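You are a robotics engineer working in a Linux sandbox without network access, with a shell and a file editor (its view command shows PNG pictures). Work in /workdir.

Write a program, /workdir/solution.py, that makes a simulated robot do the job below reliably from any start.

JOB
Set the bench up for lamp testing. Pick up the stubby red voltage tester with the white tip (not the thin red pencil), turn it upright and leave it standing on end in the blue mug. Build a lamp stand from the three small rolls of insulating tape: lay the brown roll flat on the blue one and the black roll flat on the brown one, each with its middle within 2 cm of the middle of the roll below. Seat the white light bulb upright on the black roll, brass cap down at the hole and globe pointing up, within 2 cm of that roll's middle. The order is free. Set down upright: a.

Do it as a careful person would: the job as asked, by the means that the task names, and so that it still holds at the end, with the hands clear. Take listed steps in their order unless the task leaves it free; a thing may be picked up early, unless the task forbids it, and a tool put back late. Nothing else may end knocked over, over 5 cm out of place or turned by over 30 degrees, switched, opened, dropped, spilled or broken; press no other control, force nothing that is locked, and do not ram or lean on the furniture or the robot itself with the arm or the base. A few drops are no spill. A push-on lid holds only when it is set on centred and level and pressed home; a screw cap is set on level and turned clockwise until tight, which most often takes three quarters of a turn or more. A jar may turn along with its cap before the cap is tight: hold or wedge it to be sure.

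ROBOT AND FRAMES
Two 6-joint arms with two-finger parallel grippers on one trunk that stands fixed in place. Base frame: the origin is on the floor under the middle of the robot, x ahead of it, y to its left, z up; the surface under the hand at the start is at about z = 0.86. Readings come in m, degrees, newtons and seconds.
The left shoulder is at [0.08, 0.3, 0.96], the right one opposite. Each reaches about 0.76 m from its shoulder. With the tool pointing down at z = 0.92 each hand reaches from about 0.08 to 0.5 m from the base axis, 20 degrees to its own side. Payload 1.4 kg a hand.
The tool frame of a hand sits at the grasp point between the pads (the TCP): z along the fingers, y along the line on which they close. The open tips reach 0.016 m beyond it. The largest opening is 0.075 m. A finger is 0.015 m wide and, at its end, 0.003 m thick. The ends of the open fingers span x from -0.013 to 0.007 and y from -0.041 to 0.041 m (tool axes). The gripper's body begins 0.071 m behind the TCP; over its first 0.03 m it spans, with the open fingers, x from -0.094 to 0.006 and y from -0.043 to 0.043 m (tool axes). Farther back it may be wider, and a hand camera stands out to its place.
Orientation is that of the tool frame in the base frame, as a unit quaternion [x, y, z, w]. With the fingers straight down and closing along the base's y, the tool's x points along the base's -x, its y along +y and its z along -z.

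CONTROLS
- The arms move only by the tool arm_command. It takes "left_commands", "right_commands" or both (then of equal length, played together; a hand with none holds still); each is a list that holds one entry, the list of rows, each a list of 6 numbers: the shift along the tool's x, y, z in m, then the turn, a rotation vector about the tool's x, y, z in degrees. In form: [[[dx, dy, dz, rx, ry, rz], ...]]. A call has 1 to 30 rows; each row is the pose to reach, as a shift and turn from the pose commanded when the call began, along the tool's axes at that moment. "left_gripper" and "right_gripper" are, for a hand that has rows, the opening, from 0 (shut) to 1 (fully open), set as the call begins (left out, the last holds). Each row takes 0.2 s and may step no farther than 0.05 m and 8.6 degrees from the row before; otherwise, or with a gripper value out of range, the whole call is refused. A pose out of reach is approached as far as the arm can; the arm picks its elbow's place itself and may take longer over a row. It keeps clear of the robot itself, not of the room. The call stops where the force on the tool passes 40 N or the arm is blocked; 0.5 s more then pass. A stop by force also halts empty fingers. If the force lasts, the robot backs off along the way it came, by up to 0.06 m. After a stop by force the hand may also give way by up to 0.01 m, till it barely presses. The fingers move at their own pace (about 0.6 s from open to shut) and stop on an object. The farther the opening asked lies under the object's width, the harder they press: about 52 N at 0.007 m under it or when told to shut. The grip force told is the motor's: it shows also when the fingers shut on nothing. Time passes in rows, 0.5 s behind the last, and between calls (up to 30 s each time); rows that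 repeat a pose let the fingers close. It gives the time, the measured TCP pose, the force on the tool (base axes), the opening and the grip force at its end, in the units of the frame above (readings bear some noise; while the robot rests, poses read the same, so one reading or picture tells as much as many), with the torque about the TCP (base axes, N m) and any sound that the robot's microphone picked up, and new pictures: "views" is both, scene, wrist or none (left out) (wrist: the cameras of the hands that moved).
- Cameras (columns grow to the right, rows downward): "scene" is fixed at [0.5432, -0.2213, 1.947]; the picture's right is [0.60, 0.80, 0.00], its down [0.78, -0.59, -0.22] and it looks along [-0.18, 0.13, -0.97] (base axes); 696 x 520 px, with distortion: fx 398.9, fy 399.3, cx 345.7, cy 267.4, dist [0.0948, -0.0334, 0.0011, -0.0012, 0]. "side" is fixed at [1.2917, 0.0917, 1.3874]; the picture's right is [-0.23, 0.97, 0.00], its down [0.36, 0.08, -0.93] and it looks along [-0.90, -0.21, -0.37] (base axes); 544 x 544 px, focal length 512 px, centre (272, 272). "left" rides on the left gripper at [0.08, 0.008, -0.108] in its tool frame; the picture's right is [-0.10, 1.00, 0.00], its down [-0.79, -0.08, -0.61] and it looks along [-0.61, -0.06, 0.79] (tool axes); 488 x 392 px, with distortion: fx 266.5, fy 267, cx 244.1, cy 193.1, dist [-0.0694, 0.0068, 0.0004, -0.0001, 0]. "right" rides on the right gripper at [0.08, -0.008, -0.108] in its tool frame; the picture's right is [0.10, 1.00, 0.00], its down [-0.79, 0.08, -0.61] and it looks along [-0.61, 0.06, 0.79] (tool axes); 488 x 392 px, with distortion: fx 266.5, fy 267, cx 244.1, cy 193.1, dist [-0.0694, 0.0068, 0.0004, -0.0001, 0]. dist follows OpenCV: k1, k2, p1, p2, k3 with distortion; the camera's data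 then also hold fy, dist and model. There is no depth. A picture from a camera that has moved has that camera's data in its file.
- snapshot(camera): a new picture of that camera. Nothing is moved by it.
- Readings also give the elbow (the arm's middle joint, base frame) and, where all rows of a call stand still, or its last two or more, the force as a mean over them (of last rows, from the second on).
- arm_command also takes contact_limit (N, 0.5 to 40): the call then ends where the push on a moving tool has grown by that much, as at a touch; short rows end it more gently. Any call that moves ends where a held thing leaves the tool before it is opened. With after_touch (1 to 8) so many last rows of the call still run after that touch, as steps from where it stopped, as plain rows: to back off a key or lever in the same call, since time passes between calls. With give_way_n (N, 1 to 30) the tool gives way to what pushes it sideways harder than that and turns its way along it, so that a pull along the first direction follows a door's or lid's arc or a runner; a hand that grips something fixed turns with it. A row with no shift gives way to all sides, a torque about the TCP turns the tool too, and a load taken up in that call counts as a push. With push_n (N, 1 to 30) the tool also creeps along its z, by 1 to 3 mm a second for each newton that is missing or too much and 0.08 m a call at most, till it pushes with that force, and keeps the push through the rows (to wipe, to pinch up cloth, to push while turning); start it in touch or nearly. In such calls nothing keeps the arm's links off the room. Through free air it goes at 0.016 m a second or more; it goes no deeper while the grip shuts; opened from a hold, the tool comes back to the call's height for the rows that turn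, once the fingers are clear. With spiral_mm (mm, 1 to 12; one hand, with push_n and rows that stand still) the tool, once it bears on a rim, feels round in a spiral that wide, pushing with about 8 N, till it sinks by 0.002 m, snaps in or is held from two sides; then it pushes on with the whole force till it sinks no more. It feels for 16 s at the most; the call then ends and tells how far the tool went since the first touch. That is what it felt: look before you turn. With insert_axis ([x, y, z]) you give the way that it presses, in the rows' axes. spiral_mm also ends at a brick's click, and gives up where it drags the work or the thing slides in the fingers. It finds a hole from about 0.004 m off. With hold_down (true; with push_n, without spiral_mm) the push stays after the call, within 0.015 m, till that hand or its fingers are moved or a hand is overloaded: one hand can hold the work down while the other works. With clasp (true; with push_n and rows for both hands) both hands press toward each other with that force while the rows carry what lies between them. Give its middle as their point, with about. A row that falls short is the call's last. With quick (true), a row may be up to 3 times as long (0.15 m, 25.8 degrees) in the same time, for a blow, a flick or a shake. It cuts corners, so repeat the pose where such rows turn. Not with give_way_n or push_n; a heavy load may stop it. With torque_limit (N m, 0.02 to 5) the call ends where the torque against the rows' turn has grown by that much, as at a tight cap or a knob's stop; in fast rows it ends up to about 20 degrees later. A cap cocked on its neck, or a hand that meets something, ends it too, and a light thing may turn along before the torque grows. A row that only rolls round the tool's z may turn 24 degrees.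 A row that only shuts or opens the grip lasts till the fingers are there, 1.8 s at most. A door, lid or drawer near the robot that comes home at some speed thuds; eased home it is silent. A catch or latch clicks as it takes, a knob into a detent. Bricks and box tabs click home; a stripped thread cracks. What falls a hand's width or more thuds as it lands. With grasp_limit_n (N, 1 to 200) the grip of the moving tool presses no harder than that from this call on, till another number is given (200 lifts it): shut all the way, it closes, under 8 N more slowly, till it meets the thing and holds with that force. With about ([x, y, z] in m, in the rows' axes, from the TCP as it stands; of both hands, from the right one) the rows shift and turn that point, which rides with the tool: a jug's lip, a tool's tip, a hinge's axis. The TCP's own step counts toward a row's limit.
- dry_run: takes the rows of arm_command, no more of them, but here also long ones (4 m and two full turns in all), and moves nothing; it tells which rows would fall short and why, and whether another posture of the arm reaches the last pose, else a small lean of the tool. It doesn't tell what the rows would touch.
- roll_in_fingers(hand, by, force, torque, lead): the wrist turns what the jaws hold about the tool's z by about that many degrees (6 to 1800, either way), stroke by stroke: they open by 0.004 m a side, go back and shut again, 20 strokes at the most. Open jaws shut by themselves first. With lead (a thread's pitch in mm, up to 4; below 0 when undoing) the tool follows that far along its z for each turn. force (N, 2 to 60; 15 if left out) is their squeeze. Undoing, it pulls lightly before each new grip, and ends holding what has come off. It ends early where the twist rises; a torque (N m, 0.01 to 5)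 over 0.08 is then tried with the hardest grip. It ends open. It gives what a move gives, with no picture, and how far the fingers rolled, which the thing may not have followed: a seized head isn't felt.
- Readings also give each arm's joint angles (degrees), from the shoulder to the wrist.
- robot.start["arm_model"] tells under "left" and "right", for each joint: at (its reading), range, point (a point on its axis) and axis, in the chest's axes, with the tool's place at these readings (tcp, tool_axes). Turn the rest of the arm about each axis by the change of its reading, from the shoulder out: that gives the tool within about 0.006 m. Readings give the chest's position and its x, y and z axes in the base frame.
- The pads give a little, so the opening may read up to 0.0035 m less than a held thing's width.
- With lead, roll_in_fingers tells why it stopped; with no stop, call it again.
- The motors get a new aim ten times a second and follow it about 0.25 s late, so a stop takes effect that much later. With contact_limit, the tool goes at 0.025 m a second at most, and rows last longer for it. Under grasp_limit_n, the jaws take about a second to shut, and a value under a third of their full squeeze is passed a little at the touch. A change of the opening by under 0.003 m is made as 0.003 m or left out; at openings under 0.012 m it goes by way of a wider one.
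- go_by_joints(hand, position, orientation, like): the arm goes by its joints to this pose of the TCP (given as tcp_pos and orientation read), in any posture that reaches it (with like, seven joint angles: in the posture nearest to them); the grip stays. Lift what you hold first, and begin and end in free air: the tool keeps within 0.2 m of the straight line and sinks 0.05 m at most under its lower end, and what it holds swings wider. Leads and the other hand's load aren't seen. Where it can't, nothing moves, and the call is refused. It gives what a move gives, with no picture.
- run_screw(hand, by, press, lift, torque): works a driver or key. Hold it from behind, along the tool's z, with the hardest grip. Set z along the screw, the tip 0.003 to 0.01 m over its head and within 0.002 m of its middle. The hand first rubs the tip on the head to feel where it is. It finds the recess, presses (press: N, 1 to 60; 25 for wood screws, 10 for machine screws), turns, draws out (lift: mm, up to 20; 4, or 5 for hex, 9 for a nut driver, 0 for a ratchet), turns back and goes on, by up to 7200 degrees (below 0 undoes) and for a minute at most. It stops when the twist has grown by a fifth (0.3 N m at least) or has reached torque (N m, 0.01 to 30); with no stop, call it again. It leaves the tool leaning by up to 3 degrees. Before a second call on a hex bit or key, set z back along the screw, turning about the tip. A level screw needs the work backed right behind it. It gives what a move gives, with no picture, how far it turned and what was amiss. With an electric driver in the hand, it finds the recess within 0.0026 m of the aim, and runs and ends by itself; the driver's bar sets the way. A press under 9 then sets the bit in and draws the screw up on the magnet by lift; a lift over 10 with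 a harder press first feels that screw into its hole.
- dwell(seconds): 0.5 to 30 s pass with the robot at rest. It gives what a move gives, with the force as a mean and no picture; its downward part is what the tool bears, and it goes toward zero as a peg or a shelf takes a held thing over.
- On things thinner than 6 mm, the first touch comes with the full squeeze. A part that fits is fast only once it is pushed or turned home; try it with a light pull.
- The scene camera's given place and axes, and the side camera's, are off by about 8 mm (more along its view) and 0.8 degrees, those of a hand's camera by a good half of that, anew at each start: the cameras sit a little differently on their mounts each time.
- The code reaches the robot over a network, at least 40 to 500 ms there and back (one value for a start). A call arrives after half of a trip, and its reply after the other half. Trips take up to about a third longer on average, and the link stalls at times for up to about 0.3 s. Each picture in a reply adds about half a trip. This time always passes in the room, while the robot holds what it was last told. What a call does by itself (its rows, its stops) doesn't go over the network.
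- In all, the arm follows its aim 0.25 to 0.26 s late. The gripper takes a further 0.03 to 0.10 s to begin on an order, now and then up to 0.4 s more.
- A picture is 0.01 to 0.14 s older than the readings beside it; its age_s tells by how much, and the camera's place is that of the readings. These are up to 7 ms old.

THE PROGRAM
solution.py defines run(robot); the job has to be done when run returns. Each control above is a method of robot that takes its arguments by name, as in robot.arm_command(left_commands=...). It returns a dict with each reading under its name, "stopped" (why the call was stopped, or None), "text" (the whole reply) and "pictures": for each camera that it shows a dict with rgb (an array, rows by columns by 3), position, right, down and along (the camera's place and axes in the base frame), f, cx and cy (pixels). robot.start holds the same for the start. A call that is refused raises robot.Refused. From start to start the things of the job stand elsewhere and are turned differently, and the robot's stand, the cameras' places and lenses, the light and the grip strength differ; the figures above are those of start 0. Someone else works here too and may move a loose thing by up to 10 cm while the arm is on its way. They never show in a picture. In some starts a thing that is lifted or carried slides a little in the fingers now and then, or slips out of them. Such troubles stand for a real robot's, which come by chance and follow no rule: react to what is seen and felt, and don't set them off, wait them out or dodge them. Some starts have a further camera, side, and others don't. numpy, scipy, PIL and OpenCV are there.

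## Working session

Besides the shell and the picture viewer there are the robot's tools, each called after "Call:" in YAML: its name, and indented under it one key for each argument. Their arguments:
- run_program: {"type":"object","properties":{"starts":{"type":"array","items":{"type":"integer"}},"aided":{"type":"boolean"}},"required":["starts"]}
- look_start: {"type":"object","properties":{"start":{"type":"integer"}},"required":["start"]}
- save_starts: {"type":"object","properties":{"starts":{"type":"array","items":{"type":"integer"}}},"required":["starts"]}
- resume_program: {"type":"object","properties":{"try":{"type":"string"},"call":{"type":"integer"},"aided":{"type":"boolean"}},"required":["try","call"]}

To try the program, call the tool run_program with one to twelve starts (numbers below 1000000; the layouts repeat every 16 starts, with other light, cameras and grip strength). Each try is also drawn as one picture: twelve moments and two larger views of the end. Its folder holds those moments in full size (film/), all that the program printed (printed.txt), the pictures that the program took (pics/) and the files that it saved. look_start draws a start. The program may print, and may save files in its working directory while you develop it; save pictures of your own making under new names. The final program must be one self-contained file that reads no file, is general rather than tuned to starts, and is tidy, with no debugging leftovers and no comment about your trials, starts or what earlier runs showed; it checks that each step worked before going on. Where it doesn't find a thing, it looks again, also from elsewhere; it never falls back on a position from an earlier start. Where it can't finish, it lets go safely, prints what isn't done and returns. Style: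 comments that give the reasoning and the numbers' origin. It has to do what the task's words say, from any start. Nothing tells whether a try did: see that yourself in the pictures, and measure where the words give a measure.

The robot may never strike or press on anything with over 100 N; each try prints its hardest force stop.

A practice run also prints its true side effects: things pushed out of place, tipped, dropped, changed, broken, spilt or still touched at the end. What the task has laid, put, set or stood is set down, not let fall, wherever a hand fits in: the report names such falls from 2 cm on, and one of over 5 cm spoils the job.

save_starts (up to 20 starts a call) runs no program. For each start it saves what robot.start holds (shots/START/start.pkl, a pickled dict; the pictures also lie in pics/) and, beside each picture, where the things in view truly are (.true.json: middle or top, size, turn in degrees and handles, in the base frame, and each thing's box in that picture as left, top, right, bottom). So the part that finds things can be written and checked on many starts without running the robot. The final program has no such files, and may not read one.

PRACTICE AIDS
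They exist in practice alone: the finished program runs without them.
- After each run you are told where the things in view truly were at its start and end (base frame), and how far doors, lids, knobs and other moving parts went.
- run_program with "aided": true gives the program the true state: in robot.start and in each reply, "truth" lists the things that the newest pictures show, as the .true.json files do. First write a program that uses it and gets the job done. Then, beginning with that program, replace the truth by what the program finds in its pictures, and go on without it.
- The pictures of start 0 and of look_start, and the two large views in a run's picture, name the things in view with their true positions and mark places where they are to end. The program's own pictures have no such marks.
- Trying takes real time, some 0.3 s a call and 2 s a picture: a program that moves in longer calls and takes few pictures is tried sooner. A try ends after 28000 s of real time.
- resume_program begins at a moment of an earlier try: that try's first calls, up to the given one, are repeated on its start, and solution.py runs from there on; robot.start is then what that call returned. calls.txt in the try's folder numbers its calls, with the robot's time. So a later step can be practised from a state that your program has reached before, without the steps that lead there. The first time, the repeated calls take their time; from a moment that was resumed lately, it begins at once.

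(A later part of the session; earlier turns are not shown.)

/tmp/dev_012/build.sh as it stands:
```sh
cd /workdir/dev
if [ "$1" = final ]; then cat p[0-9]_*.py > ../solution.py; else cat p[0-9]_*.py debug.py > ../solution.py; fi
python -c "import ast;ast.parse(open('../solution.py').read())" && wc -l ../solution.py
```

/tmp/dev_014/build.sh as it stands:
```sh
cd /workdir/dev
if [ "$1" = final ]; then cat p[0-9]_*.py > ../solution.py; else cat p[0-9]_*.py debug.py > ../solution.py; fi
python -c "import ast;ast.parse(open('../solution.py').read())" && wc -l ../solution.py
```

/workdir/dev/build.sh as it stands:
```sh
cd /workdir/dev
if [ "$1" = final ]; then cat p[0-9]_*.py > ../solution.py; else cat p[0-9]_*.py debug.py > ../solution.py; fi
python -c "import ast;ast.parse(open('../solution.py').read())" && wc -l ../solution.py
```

```bash
cd /workdir; for s in 112 128; do echo == $s; grep -av "settle\|travel" runs/018_start$s/log.txt | cut -c1-170 | awk '/brown roll/ && /=====/{exit} {print}'; done; grep -a "TROUBLE\|STOPPED\|SOUND" runs/018_start*/log.txt | cut -c1-200
```

```text
== 112
[0 0]       TRUTH voltage [0.495, 0.206, 0.87] yaw -32.0 tilt 0 [0.86, 0.88]
[0 0]       TRUTH mug [0.541, 0.058, 0.907] yaw -49.0 tilt 0 [0.86, 0.955]
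[0 0]       TRUTH roll of [0.532, -0.203, 0.869] yaw -6.0 tilt 0 [0.86, 0.879]
[0 0]       TRUTH roll of [0.57, -0.078, 0.869] yaw 121.0 tilt 0 [0.86, 0.879]
[0 0]       TRUTH roll of [0.435, -0.219, 0.869] yaw -99.0 tilt 0 [0.86, 0.879]
[0 0]       TRUTH lamp ma [0.7, -0.334, 0.906] yaw -115.0 tilt 0 [0.86, 0.953]
[4 12] mounts (array([ 5.6, -0.5, -7.2]), 0.72) (array([-0.1, -0.7,  1.4]), 0.62)
[5 12] survey None ['blu', 'bro', 'bla', 'mug', 'bul', 'tes']  WIDE-blu:0.92 WIDE-bro:0.88 WIDE-bla:0.87 WIDE-mug:0.84 WIDE-bul:0.90 WIDE-tes:0.79 blu[549.6 -72.9 860. ] 
[5 12] plan tester ('left', 'cost 5.4', array([-0. , -0. ,  4.5]), 'stop', None)
[5 12] ===== tester 
[7 28] survey 0.14 ['blu', 'bro', 'bla', 'mug', 'bul']  blu:0.91 bro:0.88 bla:0.87 gla:0.83 whi:0.89 red:0.00 WIDE-tes:0.00
[8 30] look tester moved 1.9 at [409.6 249.9 870. ] rel [ 18.   28.9 121.6] shift [-22.7   5.9  -4.3] twist [-0.4 -0.  -4.1] scores  tes:0.82 mug:0.82
[8 30] plan tester ('left', 'cost 6.3', array([19.1, -6. , 16.9]), 'stop', (array([433.3, 331.4, 870. ]), 80))
[11 40] look tester moved 0.2 at [409.7 250.1 870. ] rel [78.4 -1.8 13.4] shift [-21.5   7.3  -2.7] twist [ 0.2 -0.1 -4.5] scores  tes:0.73 mug:0.64
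[12 42]   grip 0.04 -> 39.9 N 0.2 F [0.3, -0.6, 0.6]
[14 44] look tester moved 0.9 at [410.  249.8 870. ] rel [86. -2. -5.] shift [-21.4   9.2  -1.6] twist [ 0.5 -0.2 -4.9] scores  tes:0.58 blu:0.54 mug:0.63
[16 47] look tester moved 0.2 at [410.1 249.6 870. ] rel [ 96.2   0.5 -23.3] shift [-21.4   9.5  -1.7] twist [ 0.7 -0.2 -4.9] scores  tes:0.49 blu:0.47 mug:0.59
[17 49]   grip 0.0 -> 23.1 N 40.6 F [-0.5, 0.3, 2.0]
[18 51]       TRUTH voltage [0.494, 0.205, 0.893] yaw -33.0 tilt 4 [0.879, 0.908]
[19 52] hold tester False pad in thing [  5.9   0.  103.7] lean 109.9 side -0.0 w 23.4
[20 52] survey 0.14 ['blu', 'bro', 'bla', 'mug', 'bul']  blu:0.90 bro:0.89 bla:0.89 gla:0.76 whi:0.90
[21 58]       TRUTH voltage [0.449, 0.315, 0.891] yaw 79.0 tilt 2 [0.878, 0.903]
[22 58] hold tester True pad in thing [  6.1   0.2 104. ] lean 105.9 side -0.3 w 23.4
[23 60]       TRUTH voltage [0.449, 0.315, 0.882] yaw 80.0 tilt 3 [0.869, 0.896]
[24 61]       TRUTH voltage [0.45, 0.316, 0.872] yaw 80.0 tilt 3 [0.859, 0.885]
[24 61]   release tester foot [420.9 258.3 869.2] F [-0.3, -1.0, 2.7]
[25 63]   grip 0.0484 -> 48.3 N 0.1 F [-0.7, -0.6, 0.6]
[26 65] plan tester ('left', 'cost 2.0', array([ -3.3,  -9.4, -70.7]), 'stop', None)
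[26 65] ===== tester 
[27 69]   grip 0.075 -> 74.9 N 0.0 F [-0.3, 0.3, -1.7]
[29 71] survey 0.14 ['blu', 'bro', 'bla', 'mug', 'bul']  blu:0.90 bro:0.88 bla:0.87 gla:0.83 whi:0.90 red:0.44 WIDE-tes:0.15
[30 75] look tester moved 0.5 at [420.6 258.6 870. ] rel [ 23.1  10.6 137.9] shift [-18.6   8.2  -2.4] twist [ 0.7  0.4 -5.1] scores  tes:0.88 mug:0.00
[30 75] plan tester ('left', 'cost 2.0', array([ -3.3,  -9.5, -70.7]), 'stop', None)
[33 81] look tester moved 0.1 at [420.5 258.6 870. ] rel [75.2  0.3 64.6] shift [-19.2   8.8   1.4] twist [-0.  -0.4 -4.9] scores  tes:0.69 mug:0.00
[34 83]   grip 0.04 -> 40.3 N 0.1 F [-1.2, -0.5, 0.6]
[36 86] look tester moved 0.2 at [420.8 258.7 870. ] rel [85.9 -0.8 46.6] shift [-19.7   8.9   2.8] twist [-0.6 -0.5 -4.9] scores  tes:0.66 mug:0.00
[38 88] look tester moved 0.3 at [420.9 258.5 870. ] rel [100.    0.   29.6] shift [-20.1   9.4   3.2] twist [-0.8 -0.5 -5. ] scores  tes:0.62 mug:0.00
[39 90]   grip 0.0 -> 23.1 N 40.1 F [-1.5, -1.0, 1.9]
[40 92]       TRUTH voltage [0.449, 0.317, 0.897] yaw 80.0 tilt 0 [0.887, 0.907]
[41 93] hold tester True pad in thing [  4.6   0.1 105.5] lean 80.8 side -0.2 w 23.1
[42 93] survey 0.14 ['blu', 'bro', 'bla', 'mug', 'bul']  blu:0.92 bro:0.88 bla:0.87 gla:0.83 whi:0.90
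[43 98]       TRUTH voltage [0.489, 0.167, 1.02] yaw -20.0 tilt 53 [0.954, 1.087]
[44 99] hold tester False pad in thing [  4.6   0.1 105.5] lean 80.8 side -0.2 w 23.1
[44 99] look mug moved 1.6 at [509.4  76.5 860. ] rel [  84.1 -101.8  166.4] shift [-22.7  11.9  -7.9] twist [ 1.4  0.5 -5.5] scores  mug:0.84
[45 102]       TRUTH voltage [0.542, 0.067, 1.059] yaw -52.0 tilt 84 [0.982, 1.135]
[46 103]       TRUTH voltage [0.542, 0.067, 1.058] yaw -52.0 tilt 84 [0.982, 1.135]
[47 104] hold tester False pad in thing [  4.6   0.1 105.5] lean 80.8 side -0.2 w 23.1
[48 104] survey 0.14 ['blu', 'bro', 'bla', 'bul']  blu:0.91 bro:0.87 bla:0.85 gla:0.36 WIDE-mug:0.22 whi:0.90
[50 109]       TRUTH voltage [0.541, 0.068, 0.958] yaw -53.0 tilt 84 [0.882, 1.034]
[51 110] look mug moved 0.2 at [509.3  76.5 860. ] rel [123.4  -7.2  36.9] shift [-17.3   9.4  -9.9] twist [ 4.4  3.1 -6.2] scores  mug:0.54 blu:0.37 bro:0.10 bla:0.00
[52 112]       TRUTH voltage [0.538, 0.066, 0.949] yaw -37.0 tilt 85 [0.873, 1.025]
[53 113]       TRUTH voltage [0.541, 0.064, 0.943] yaw -32.0 tilt 87 [0.867, 1.018]
[53 113]   release tester foot [511.3  74.  868.2] F [0.0, -0.2, 2.0]
[54 115]       TRUTH voltage [0.539, 0.066, 0.942] yaw -17.0 tilt 88 [0.867, 1.017]
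[54 115]   grip 0.048100000000000004 -> 48.3 N 0.1 F [-0.5, -0.2, 1.1]
[55 117]       TRUTH voltage [0.537, 0.067, 0.942] yaw 163.0 tilt 90 [0.867, 1.017]
[58 125] survey None ['blu', 'bro', 'bla', 'mug', 'bul', 'tes']  blu:0.91 bro:0.87 bla:0.85 gla:0.76 whi:0.89 blu[549.6 -72.9 860. ] bro[ 511.9 -198.4  860. ] bla[ 414.8 
[58 125] plan brown roll ('right', 'cost 0.7', array([30. , -1.3,  2.3]), 'stop', None)
== 128
[0 0]       TRUTH voltage [0.495, 0.206, 0.87] yaw -32.0 tilt 0 [0.86, 0.88]
[0 0]       TRUTH mug [0.541, 0.058, 0.907] yaw -49.0 tilt 0 [0.86, 0.955]
[0 0]       TRUTH roll of [0.532, -0.203, 0.869] yaw -6.0 tilt 0 [0.86, 0.879]
[0 0]       TRUTH roll of [0.57, -0.078, 0.869] yaw 121.0 tilt 0 [0.86, 0.879]
[0 0]       TRUTH roll of [0.435, -0.219, 0.869] yaw -99.0 tilt 0 [0.86, 0.879]
[0 0]       TRUTH lamp ma [0.7, -0.334, 0.906] yaw -115.0 tilt 0 [0.86, 0.953]
[4 13] mounts (array([ 1.6, -5.1, -0.9]), 0.73) (array([ 2. ,  0.7, -4.2]), 0.68)
[5 13] survey None ['blu', 'bro', 'bla', 'mug', 'bul', 'tes']  WIDE-blu:0.98 WIDE-bro:0.94 WIDE-bla:0.80 WIDE-mug:0.84 WIDE-bul:0.95 WIDE-tes:0.75 blu[583.5 -69.3 860. ] 
[5 13] plan tester ('left', 'cost 6.6', array([23.7, -8.3, 18.2]), 'stop', (array([465.8, 292.4, 870. ]), 80))
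[5 13] ===== tester 
[7 26] survey 0.14 ['blu', 'bro', 'bla', 'mug', 'bul', 'tes']  blu:0.98 bro:0.94 bla:0.80 gla:0.84 whi:0.95 red:0.60
[8 28] look tester moved 2.8 at [439.1 251.6 870. ] rel [ 55.9 -22.  106.5] shift [ 6.8  6.  -3.6] twist [ 1.2 -1.2 -3.1] scores  tes:0.80 mug:0.83
[8 28] plan tester ('left', 'cost 6.5', array([19. , -6.2, 17.4]), 'stop', (array([463.3, 293.8, 870. ]), 80))
[11 34] look tester moved 0.5 at [439.3 251.8 870. ] rel [78.4 -4.4 12.2] shift [ 9.1  9.4 -3.2] twist [ 1.2 -1.2 -3.8] scores  tes:0.71 mug:0.58
[13 37] look tester moved 0.6 at [439.6 251.4 870. ] rel [78.8 -1.3 13.2] shift [ 8.6 10.  -2.5] twist [ 1.1 -1.2 -3.7] scores  tes:0.75 mug:0.65
[14 39]   grip 0.04 -> 40.0 N 0.0 F [1.2, 0.4, -0.6]
[16 42] look tester moved 0.5 at [439.7 250.9 870. ] rel [86.  -0.8 -4.7] shift [ 8.6 10.9 -1.6] twist [ 1.  -1.  -3.8] scores  tes:0.56 blu:0.42 mug:0.62
[19 46] look tester moved 0.4 at [439.6 250.8 870. ] rel [ 98.9   0.2 -23.9] shift [ 9.1 11.4 -1.7] twist [ 1.  -1.  -3.9] scores  tes:0.49 blu:0.38 mug:0.69
[20 49]   grip 0.0 -> 23.2 N 39.6 F [-0.3, -0.2, 1.6]
[21 51]       TRUTH voltage [0.496, 0.206, 0.898] yaw -32.0 tilt 0 [0.887, 0.908]
[22 52] hold tester False pad in thing [  6.1  -0.  105.8] lean 109.9 side -0.0 w 23.2
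[23 52] survey 0.14 ['blu', 'bro', 'bla', 'mug', 'bul']  blu:0.98 bro:0.94 bla:0.79 gla:0.76 whi:0.95
[24 58]       TRUTH voltage [0.448, 0.277, 0.894] yaw 79.0 tilt 4 [0.881, 0.908]
[25 59] hold tester False pad in thing [  6.1  -0.  105.8] lean 109.9 side -0.0 w 23.2
[26 61]       TRUTH voltage [0.447, 0.277, 0.883] yaw 79.0 tilt 4 [0.87, 0.897]
[27 62]       TRUTH voltage [0.448, 0.277, 0.872] yaw 79.0 tilt 4 [0.859, 0.886]
[27 62]   release tester foot [450.9 220.5 870. ] F [2.6, 0.5, 3.5]
[28 64]   grip 0.0482 -> 48.2 N 0.0 F [0.0, -0.1, 1.2]
[29 66] plan tester ('left', 'cost 2.0', array([ -2.2,  -9.8, -77.1]), 'stop', None)
[29 66] ===== tester 
[30 70]   grip 0.075 -> 75.1 N 0.1 F [2.9, 0.7, -1.2]
[32 72] survey 0.14 ['blu', 'bro', 'bla', 'mug', 'bul']  blu:0.98 bro:0.93 bla:0.80 gla:0.85 whi:0.95 red:0.47 WIDE-tes:0.00
[33 77] look tester moved 0.5 at [450.6 220.7 870. ] rel [ 23.1   9.2 142.7] shift [11.8 10.1 -2. ] twist [ 1.2 -0.1 -4.1] scores  tes:0.89 mug:0.48
[33 77] plan tester ('left', 'cost 2.0', array([ -2.2,  -9.8, -77.1]), 'stop', None)
[36 84] look tester moved 0.1 at [450.7 220.7 870. ] rel [74.7 -0.  65.7] shift [12.1 10.8  1.7] twist [ 0.6 -0.5 -3.9] scores  tes:0.70 blu:0.00 mug:0.00
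[37 86]   grip 0.04 -> 40.0 N 0.0 F [0.8, 0.3, 0.3]
[40 90] look tester moved 0.2 at [451.  220.7 870. ] rel [87.  -1.1 46.9] shift [11.6 11.1  2.6] twist [ 0.1 -0.5 -3.9] scores  tes:0.66 blu:0.00 mug:0.00
[43 94] look tester moved 0.7 at [450.7 220.1 870. ] rel [100.3   0.3  29.2] shift [11.4 12.4  3.4] twist [-0.1 -0.5 -4. ] scores  tes:0.63 blu:0.00 mug:0.00
[44 97]   grip 0.0 -> 23.2 N 40.0 F [1.8, 0.3, 1.5]
[46 99] hold tester True pad in thing [  4.1   0.1 105.5] lean 80.2 side -0.5 w 23.2
[47 99] survey 0.14 ['blu', 'bro', 'bla', 'mug', 'bul']  blu:0.98 bro:0.94 bla:0.80 gla:0.85 whi:0.95
[48 105]       TRUTH voltage [0.488, 0.167, 1.021] yaw -19.0 tilt 53 [0.954, 1.087]
[49 106] hold tester True pad in thing [  3.7   0.2 105.6] lean 80.4 side -0.6 w 23.2
[49 106] look mug moved 1.8 at [542.6  79.2 860. ] rel [ 83.5 -97.5 172.2] shift [ 8.4 14.7 -5.2] twist [ 2.1  0.2 -4.7] scores  mug:0.85
[50 110]       TRUTH voltage [0.543, 0.068, 1.054] yaw -44.0 tilt 83 [0.978, 1.13]
[52 112] hold tester False pad in thing [  3.7   0.2 105.6] lean 80.4 side -0.6 w 23.2
[53 112] survey 0.14 ['blu', 'bro', 'bla', 'bul']  blu:0.98 bro:0.93 bla:0.78 gla:0.51 WIDE-mug:0.22 whi:0.95
[55 118]       TRUTH voltage [0.544, 0.067, 0.958] yaw -44.0 tilt 83 [0.881, 1.034]
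[56 119] look mug moved 0.5 at [542.1  79.3 860. ] rel [121.8  -3.8  34.1] shift [ 16.5  12.8 -10.3] twist [ 3.9  3.2 -5.5] scores  mug:0.58 blu:0.49 bro:0.32 bla:0.00
[57 120]       TRUTH voltage [0.539, 0.069, 0.948] yaw -40.0 tilt 86 [0.872, 1.024]
[58 122]       TRUTH voltage [0.538, 0.068, 0.956] yaw -41.0 tilt 86 [0.88, 1.032]
[60 125]       TRUTH voltage [0.539, 0.067, 0.943] yaw -38.0 tilt 86 [0.867, 1.019]
[60 125]   release tester foot [541.4  79.9 866.1] F [0.1, 0.8, 1.2]
[61 127]       TRUTH voltage [0.512, 0.077, 0.941] yaw 161.0 tilt 109 [0.867, 1.015]
[61 127]   grip 0.0482 -> 48.2 N 0.0 F [1.0, 0.5, 2.3]
[65 138] survey None ['blu', 'bro', 'bla', 'mug', 'bul', 'tes']  blu:0.98 bro:0.94 bla:0.79 gla:0.76 whi:0.95 blu[583.5 -69.3 860. ] bro[ 547.2 -193.2  860. ] bla[ 451.4 
[65 138] plan brown roll ('right', 'cost 0.7', array([35. , -1.4,  1.9]), 'stop', None)
```

View /workdir/runs/018_start128/film.png

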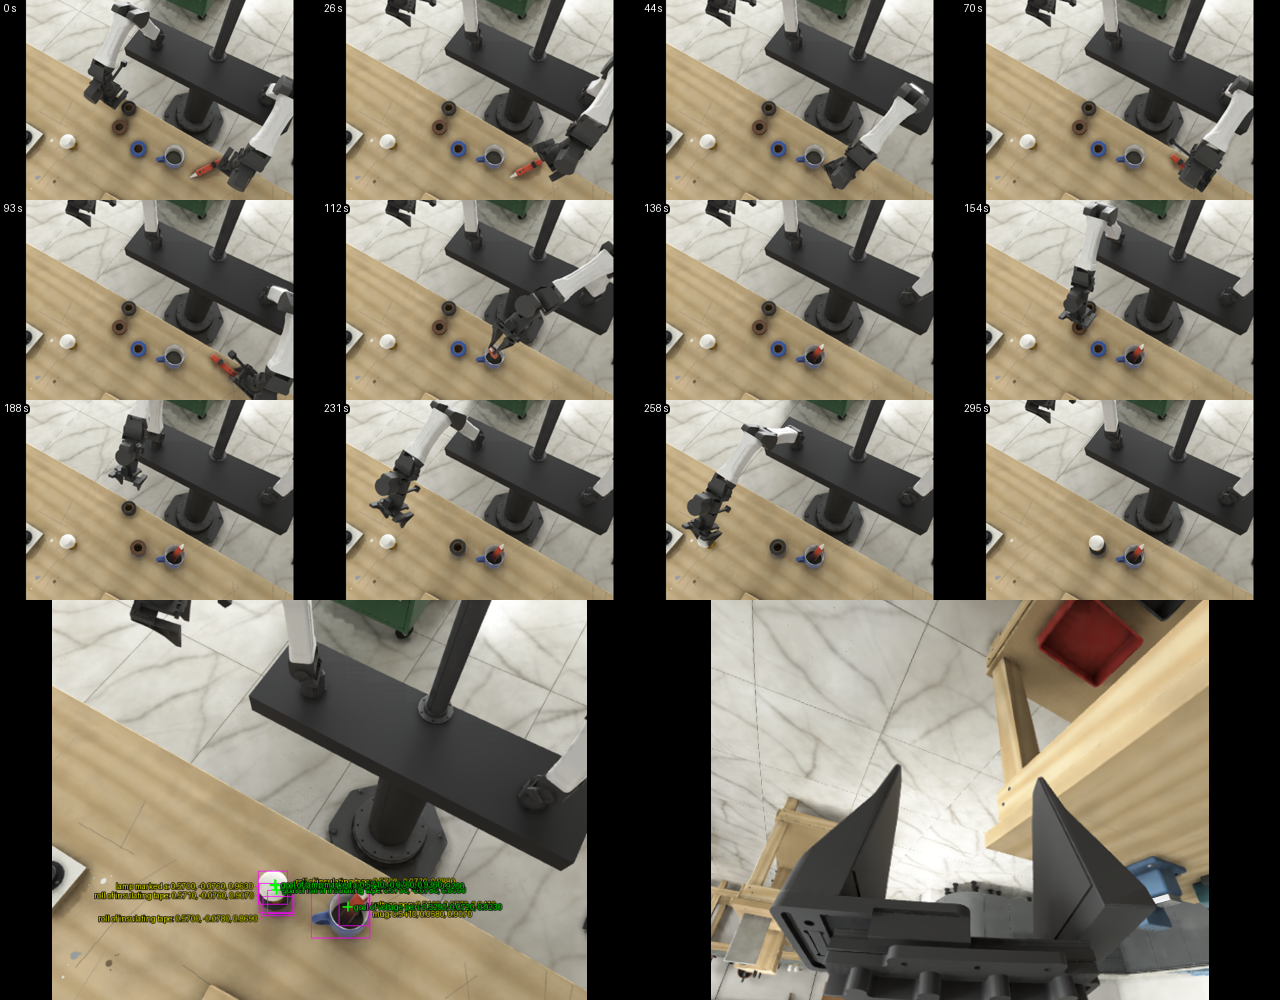

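```bash
cd /workdir; rm -rf /tmp/dev_018; cp -r dev /tmp/dev_018; sh dev/build.sh final; md5sum solution.py; grep -n -i "start [0-9]\|layout\|trial\|debug\|truth\|open(\|earlier run\|tried" solution.py; awk 'length>120' solution.py | wc -l; python -m pyflakes solution.py 2>&1 | head; sed -n 322,370p solution.py; tail -12 solution.py
```

```text
1781 ../solution.py
a2628185dc567248291fbcceb700046f  solution.py
0
python3.13: No module named pyflakes


# ----------------------------------------------------------------------------- pictures

def ramp(x, zero, one):
    """A soft threshold: 0 up to `zero`, 1 from `one` on, in either direction."""
    return np.clip((x - zero) / (one - zero), 0.0, 1.0)


def sample(image, uv):
    """Bilinear samples at pixel positions uv (rows, columns, 2)."""
    return cv2.remap(image, uv.astype(np.float32), None, cv2.INTER_LINEAR, borderMode=cv2.BORDER_REPLICATE)


class Picture:
    """One camera picture, with the camera's pose and maps of how well each pixel fits a colour.
    `wood` is the bench's colour in case too little of it shows. `shade` is how much darker (as a
    log ratio) the tester's white tip may be, since a hand that is close casts its shadow on it."""

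    def __init__(self, data, pose=None, wood=None, shade=0.0):
        self.data = data
        self.pose = pose or Pose(data["position"], np.array([data["right"], data["down"], data["along"]]).T)
        self.f = np.array([data["f"], data.get("fy", data["f"])])
        self.centre = np.array([data["cx"], data["cy"]])
        self.dist = np.array(data.get("dist", np.zeros(5)), float)
        self.rgb = cv2.GaussianBlur(np.asarray(data["rgb"], np.float32), (0, 0), 0.6)
        self.clear = np.zeros(self.rgb.shape[:2], np.float32)     # 0 where something blocks the view
        self.clear[1:-1, 1:-1] = 1
        self.wood, self.shade = self.bench_colour(wood), shade
        self.colours = self.colour_maps()

    def project(self, points):
        """Pixel positions of points, by OpenCV's lens model."""
        c = (np.asarray(points) - self.pose.p) @ self.pose.R
        x, y = (c[..., i] / np.maximum(c[..., 2], 0.01) for i in (0, 1))
        k1, k2, p1, p2, k3 = self.dist
        r2 = np.minimum(x * x + y * y, 1.8)       # the polynomial holds only inside the picture
        radial = 1 + r2 * (k1 + r2 * (k2 + r2 * k3))
        return self.centre + self.f * np.stack([x * radial + 2 * p1 * x * y + p2 * (r2 + 2 * x * x),
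                                                y * radial + p1 * (r2 + 2 * y * y) + 2 * p2 * x * y], -1)

    def depth(self, point):
        return (point - self.pose.p) @ self.pose.R[:, 2]

    def pixels_per_metre(self, point):
        return self.f[0] / max(self.depth(point), 0.03)

    def pixels(self, uv):
        """Index of the nearest pixels. What lies outside falls on the border, which is never clear."""
                print(f"While trying to {STEPS[name]}: {trouble}.")


def run(robot):
    job = Job(robot)
    try:
        job.work()
    except Exception as error:         # whatever it was, nothing may be left hanging in the fingers
        print(f"Giving up: {error}.")
        job.let_go()
    undone = [text for name, text in STEPS.items() if not job.is_done(name)]
    print("Not done: " + "; ".join(undone) + "." if undone else "The bench is set up for lamp testing.")
```

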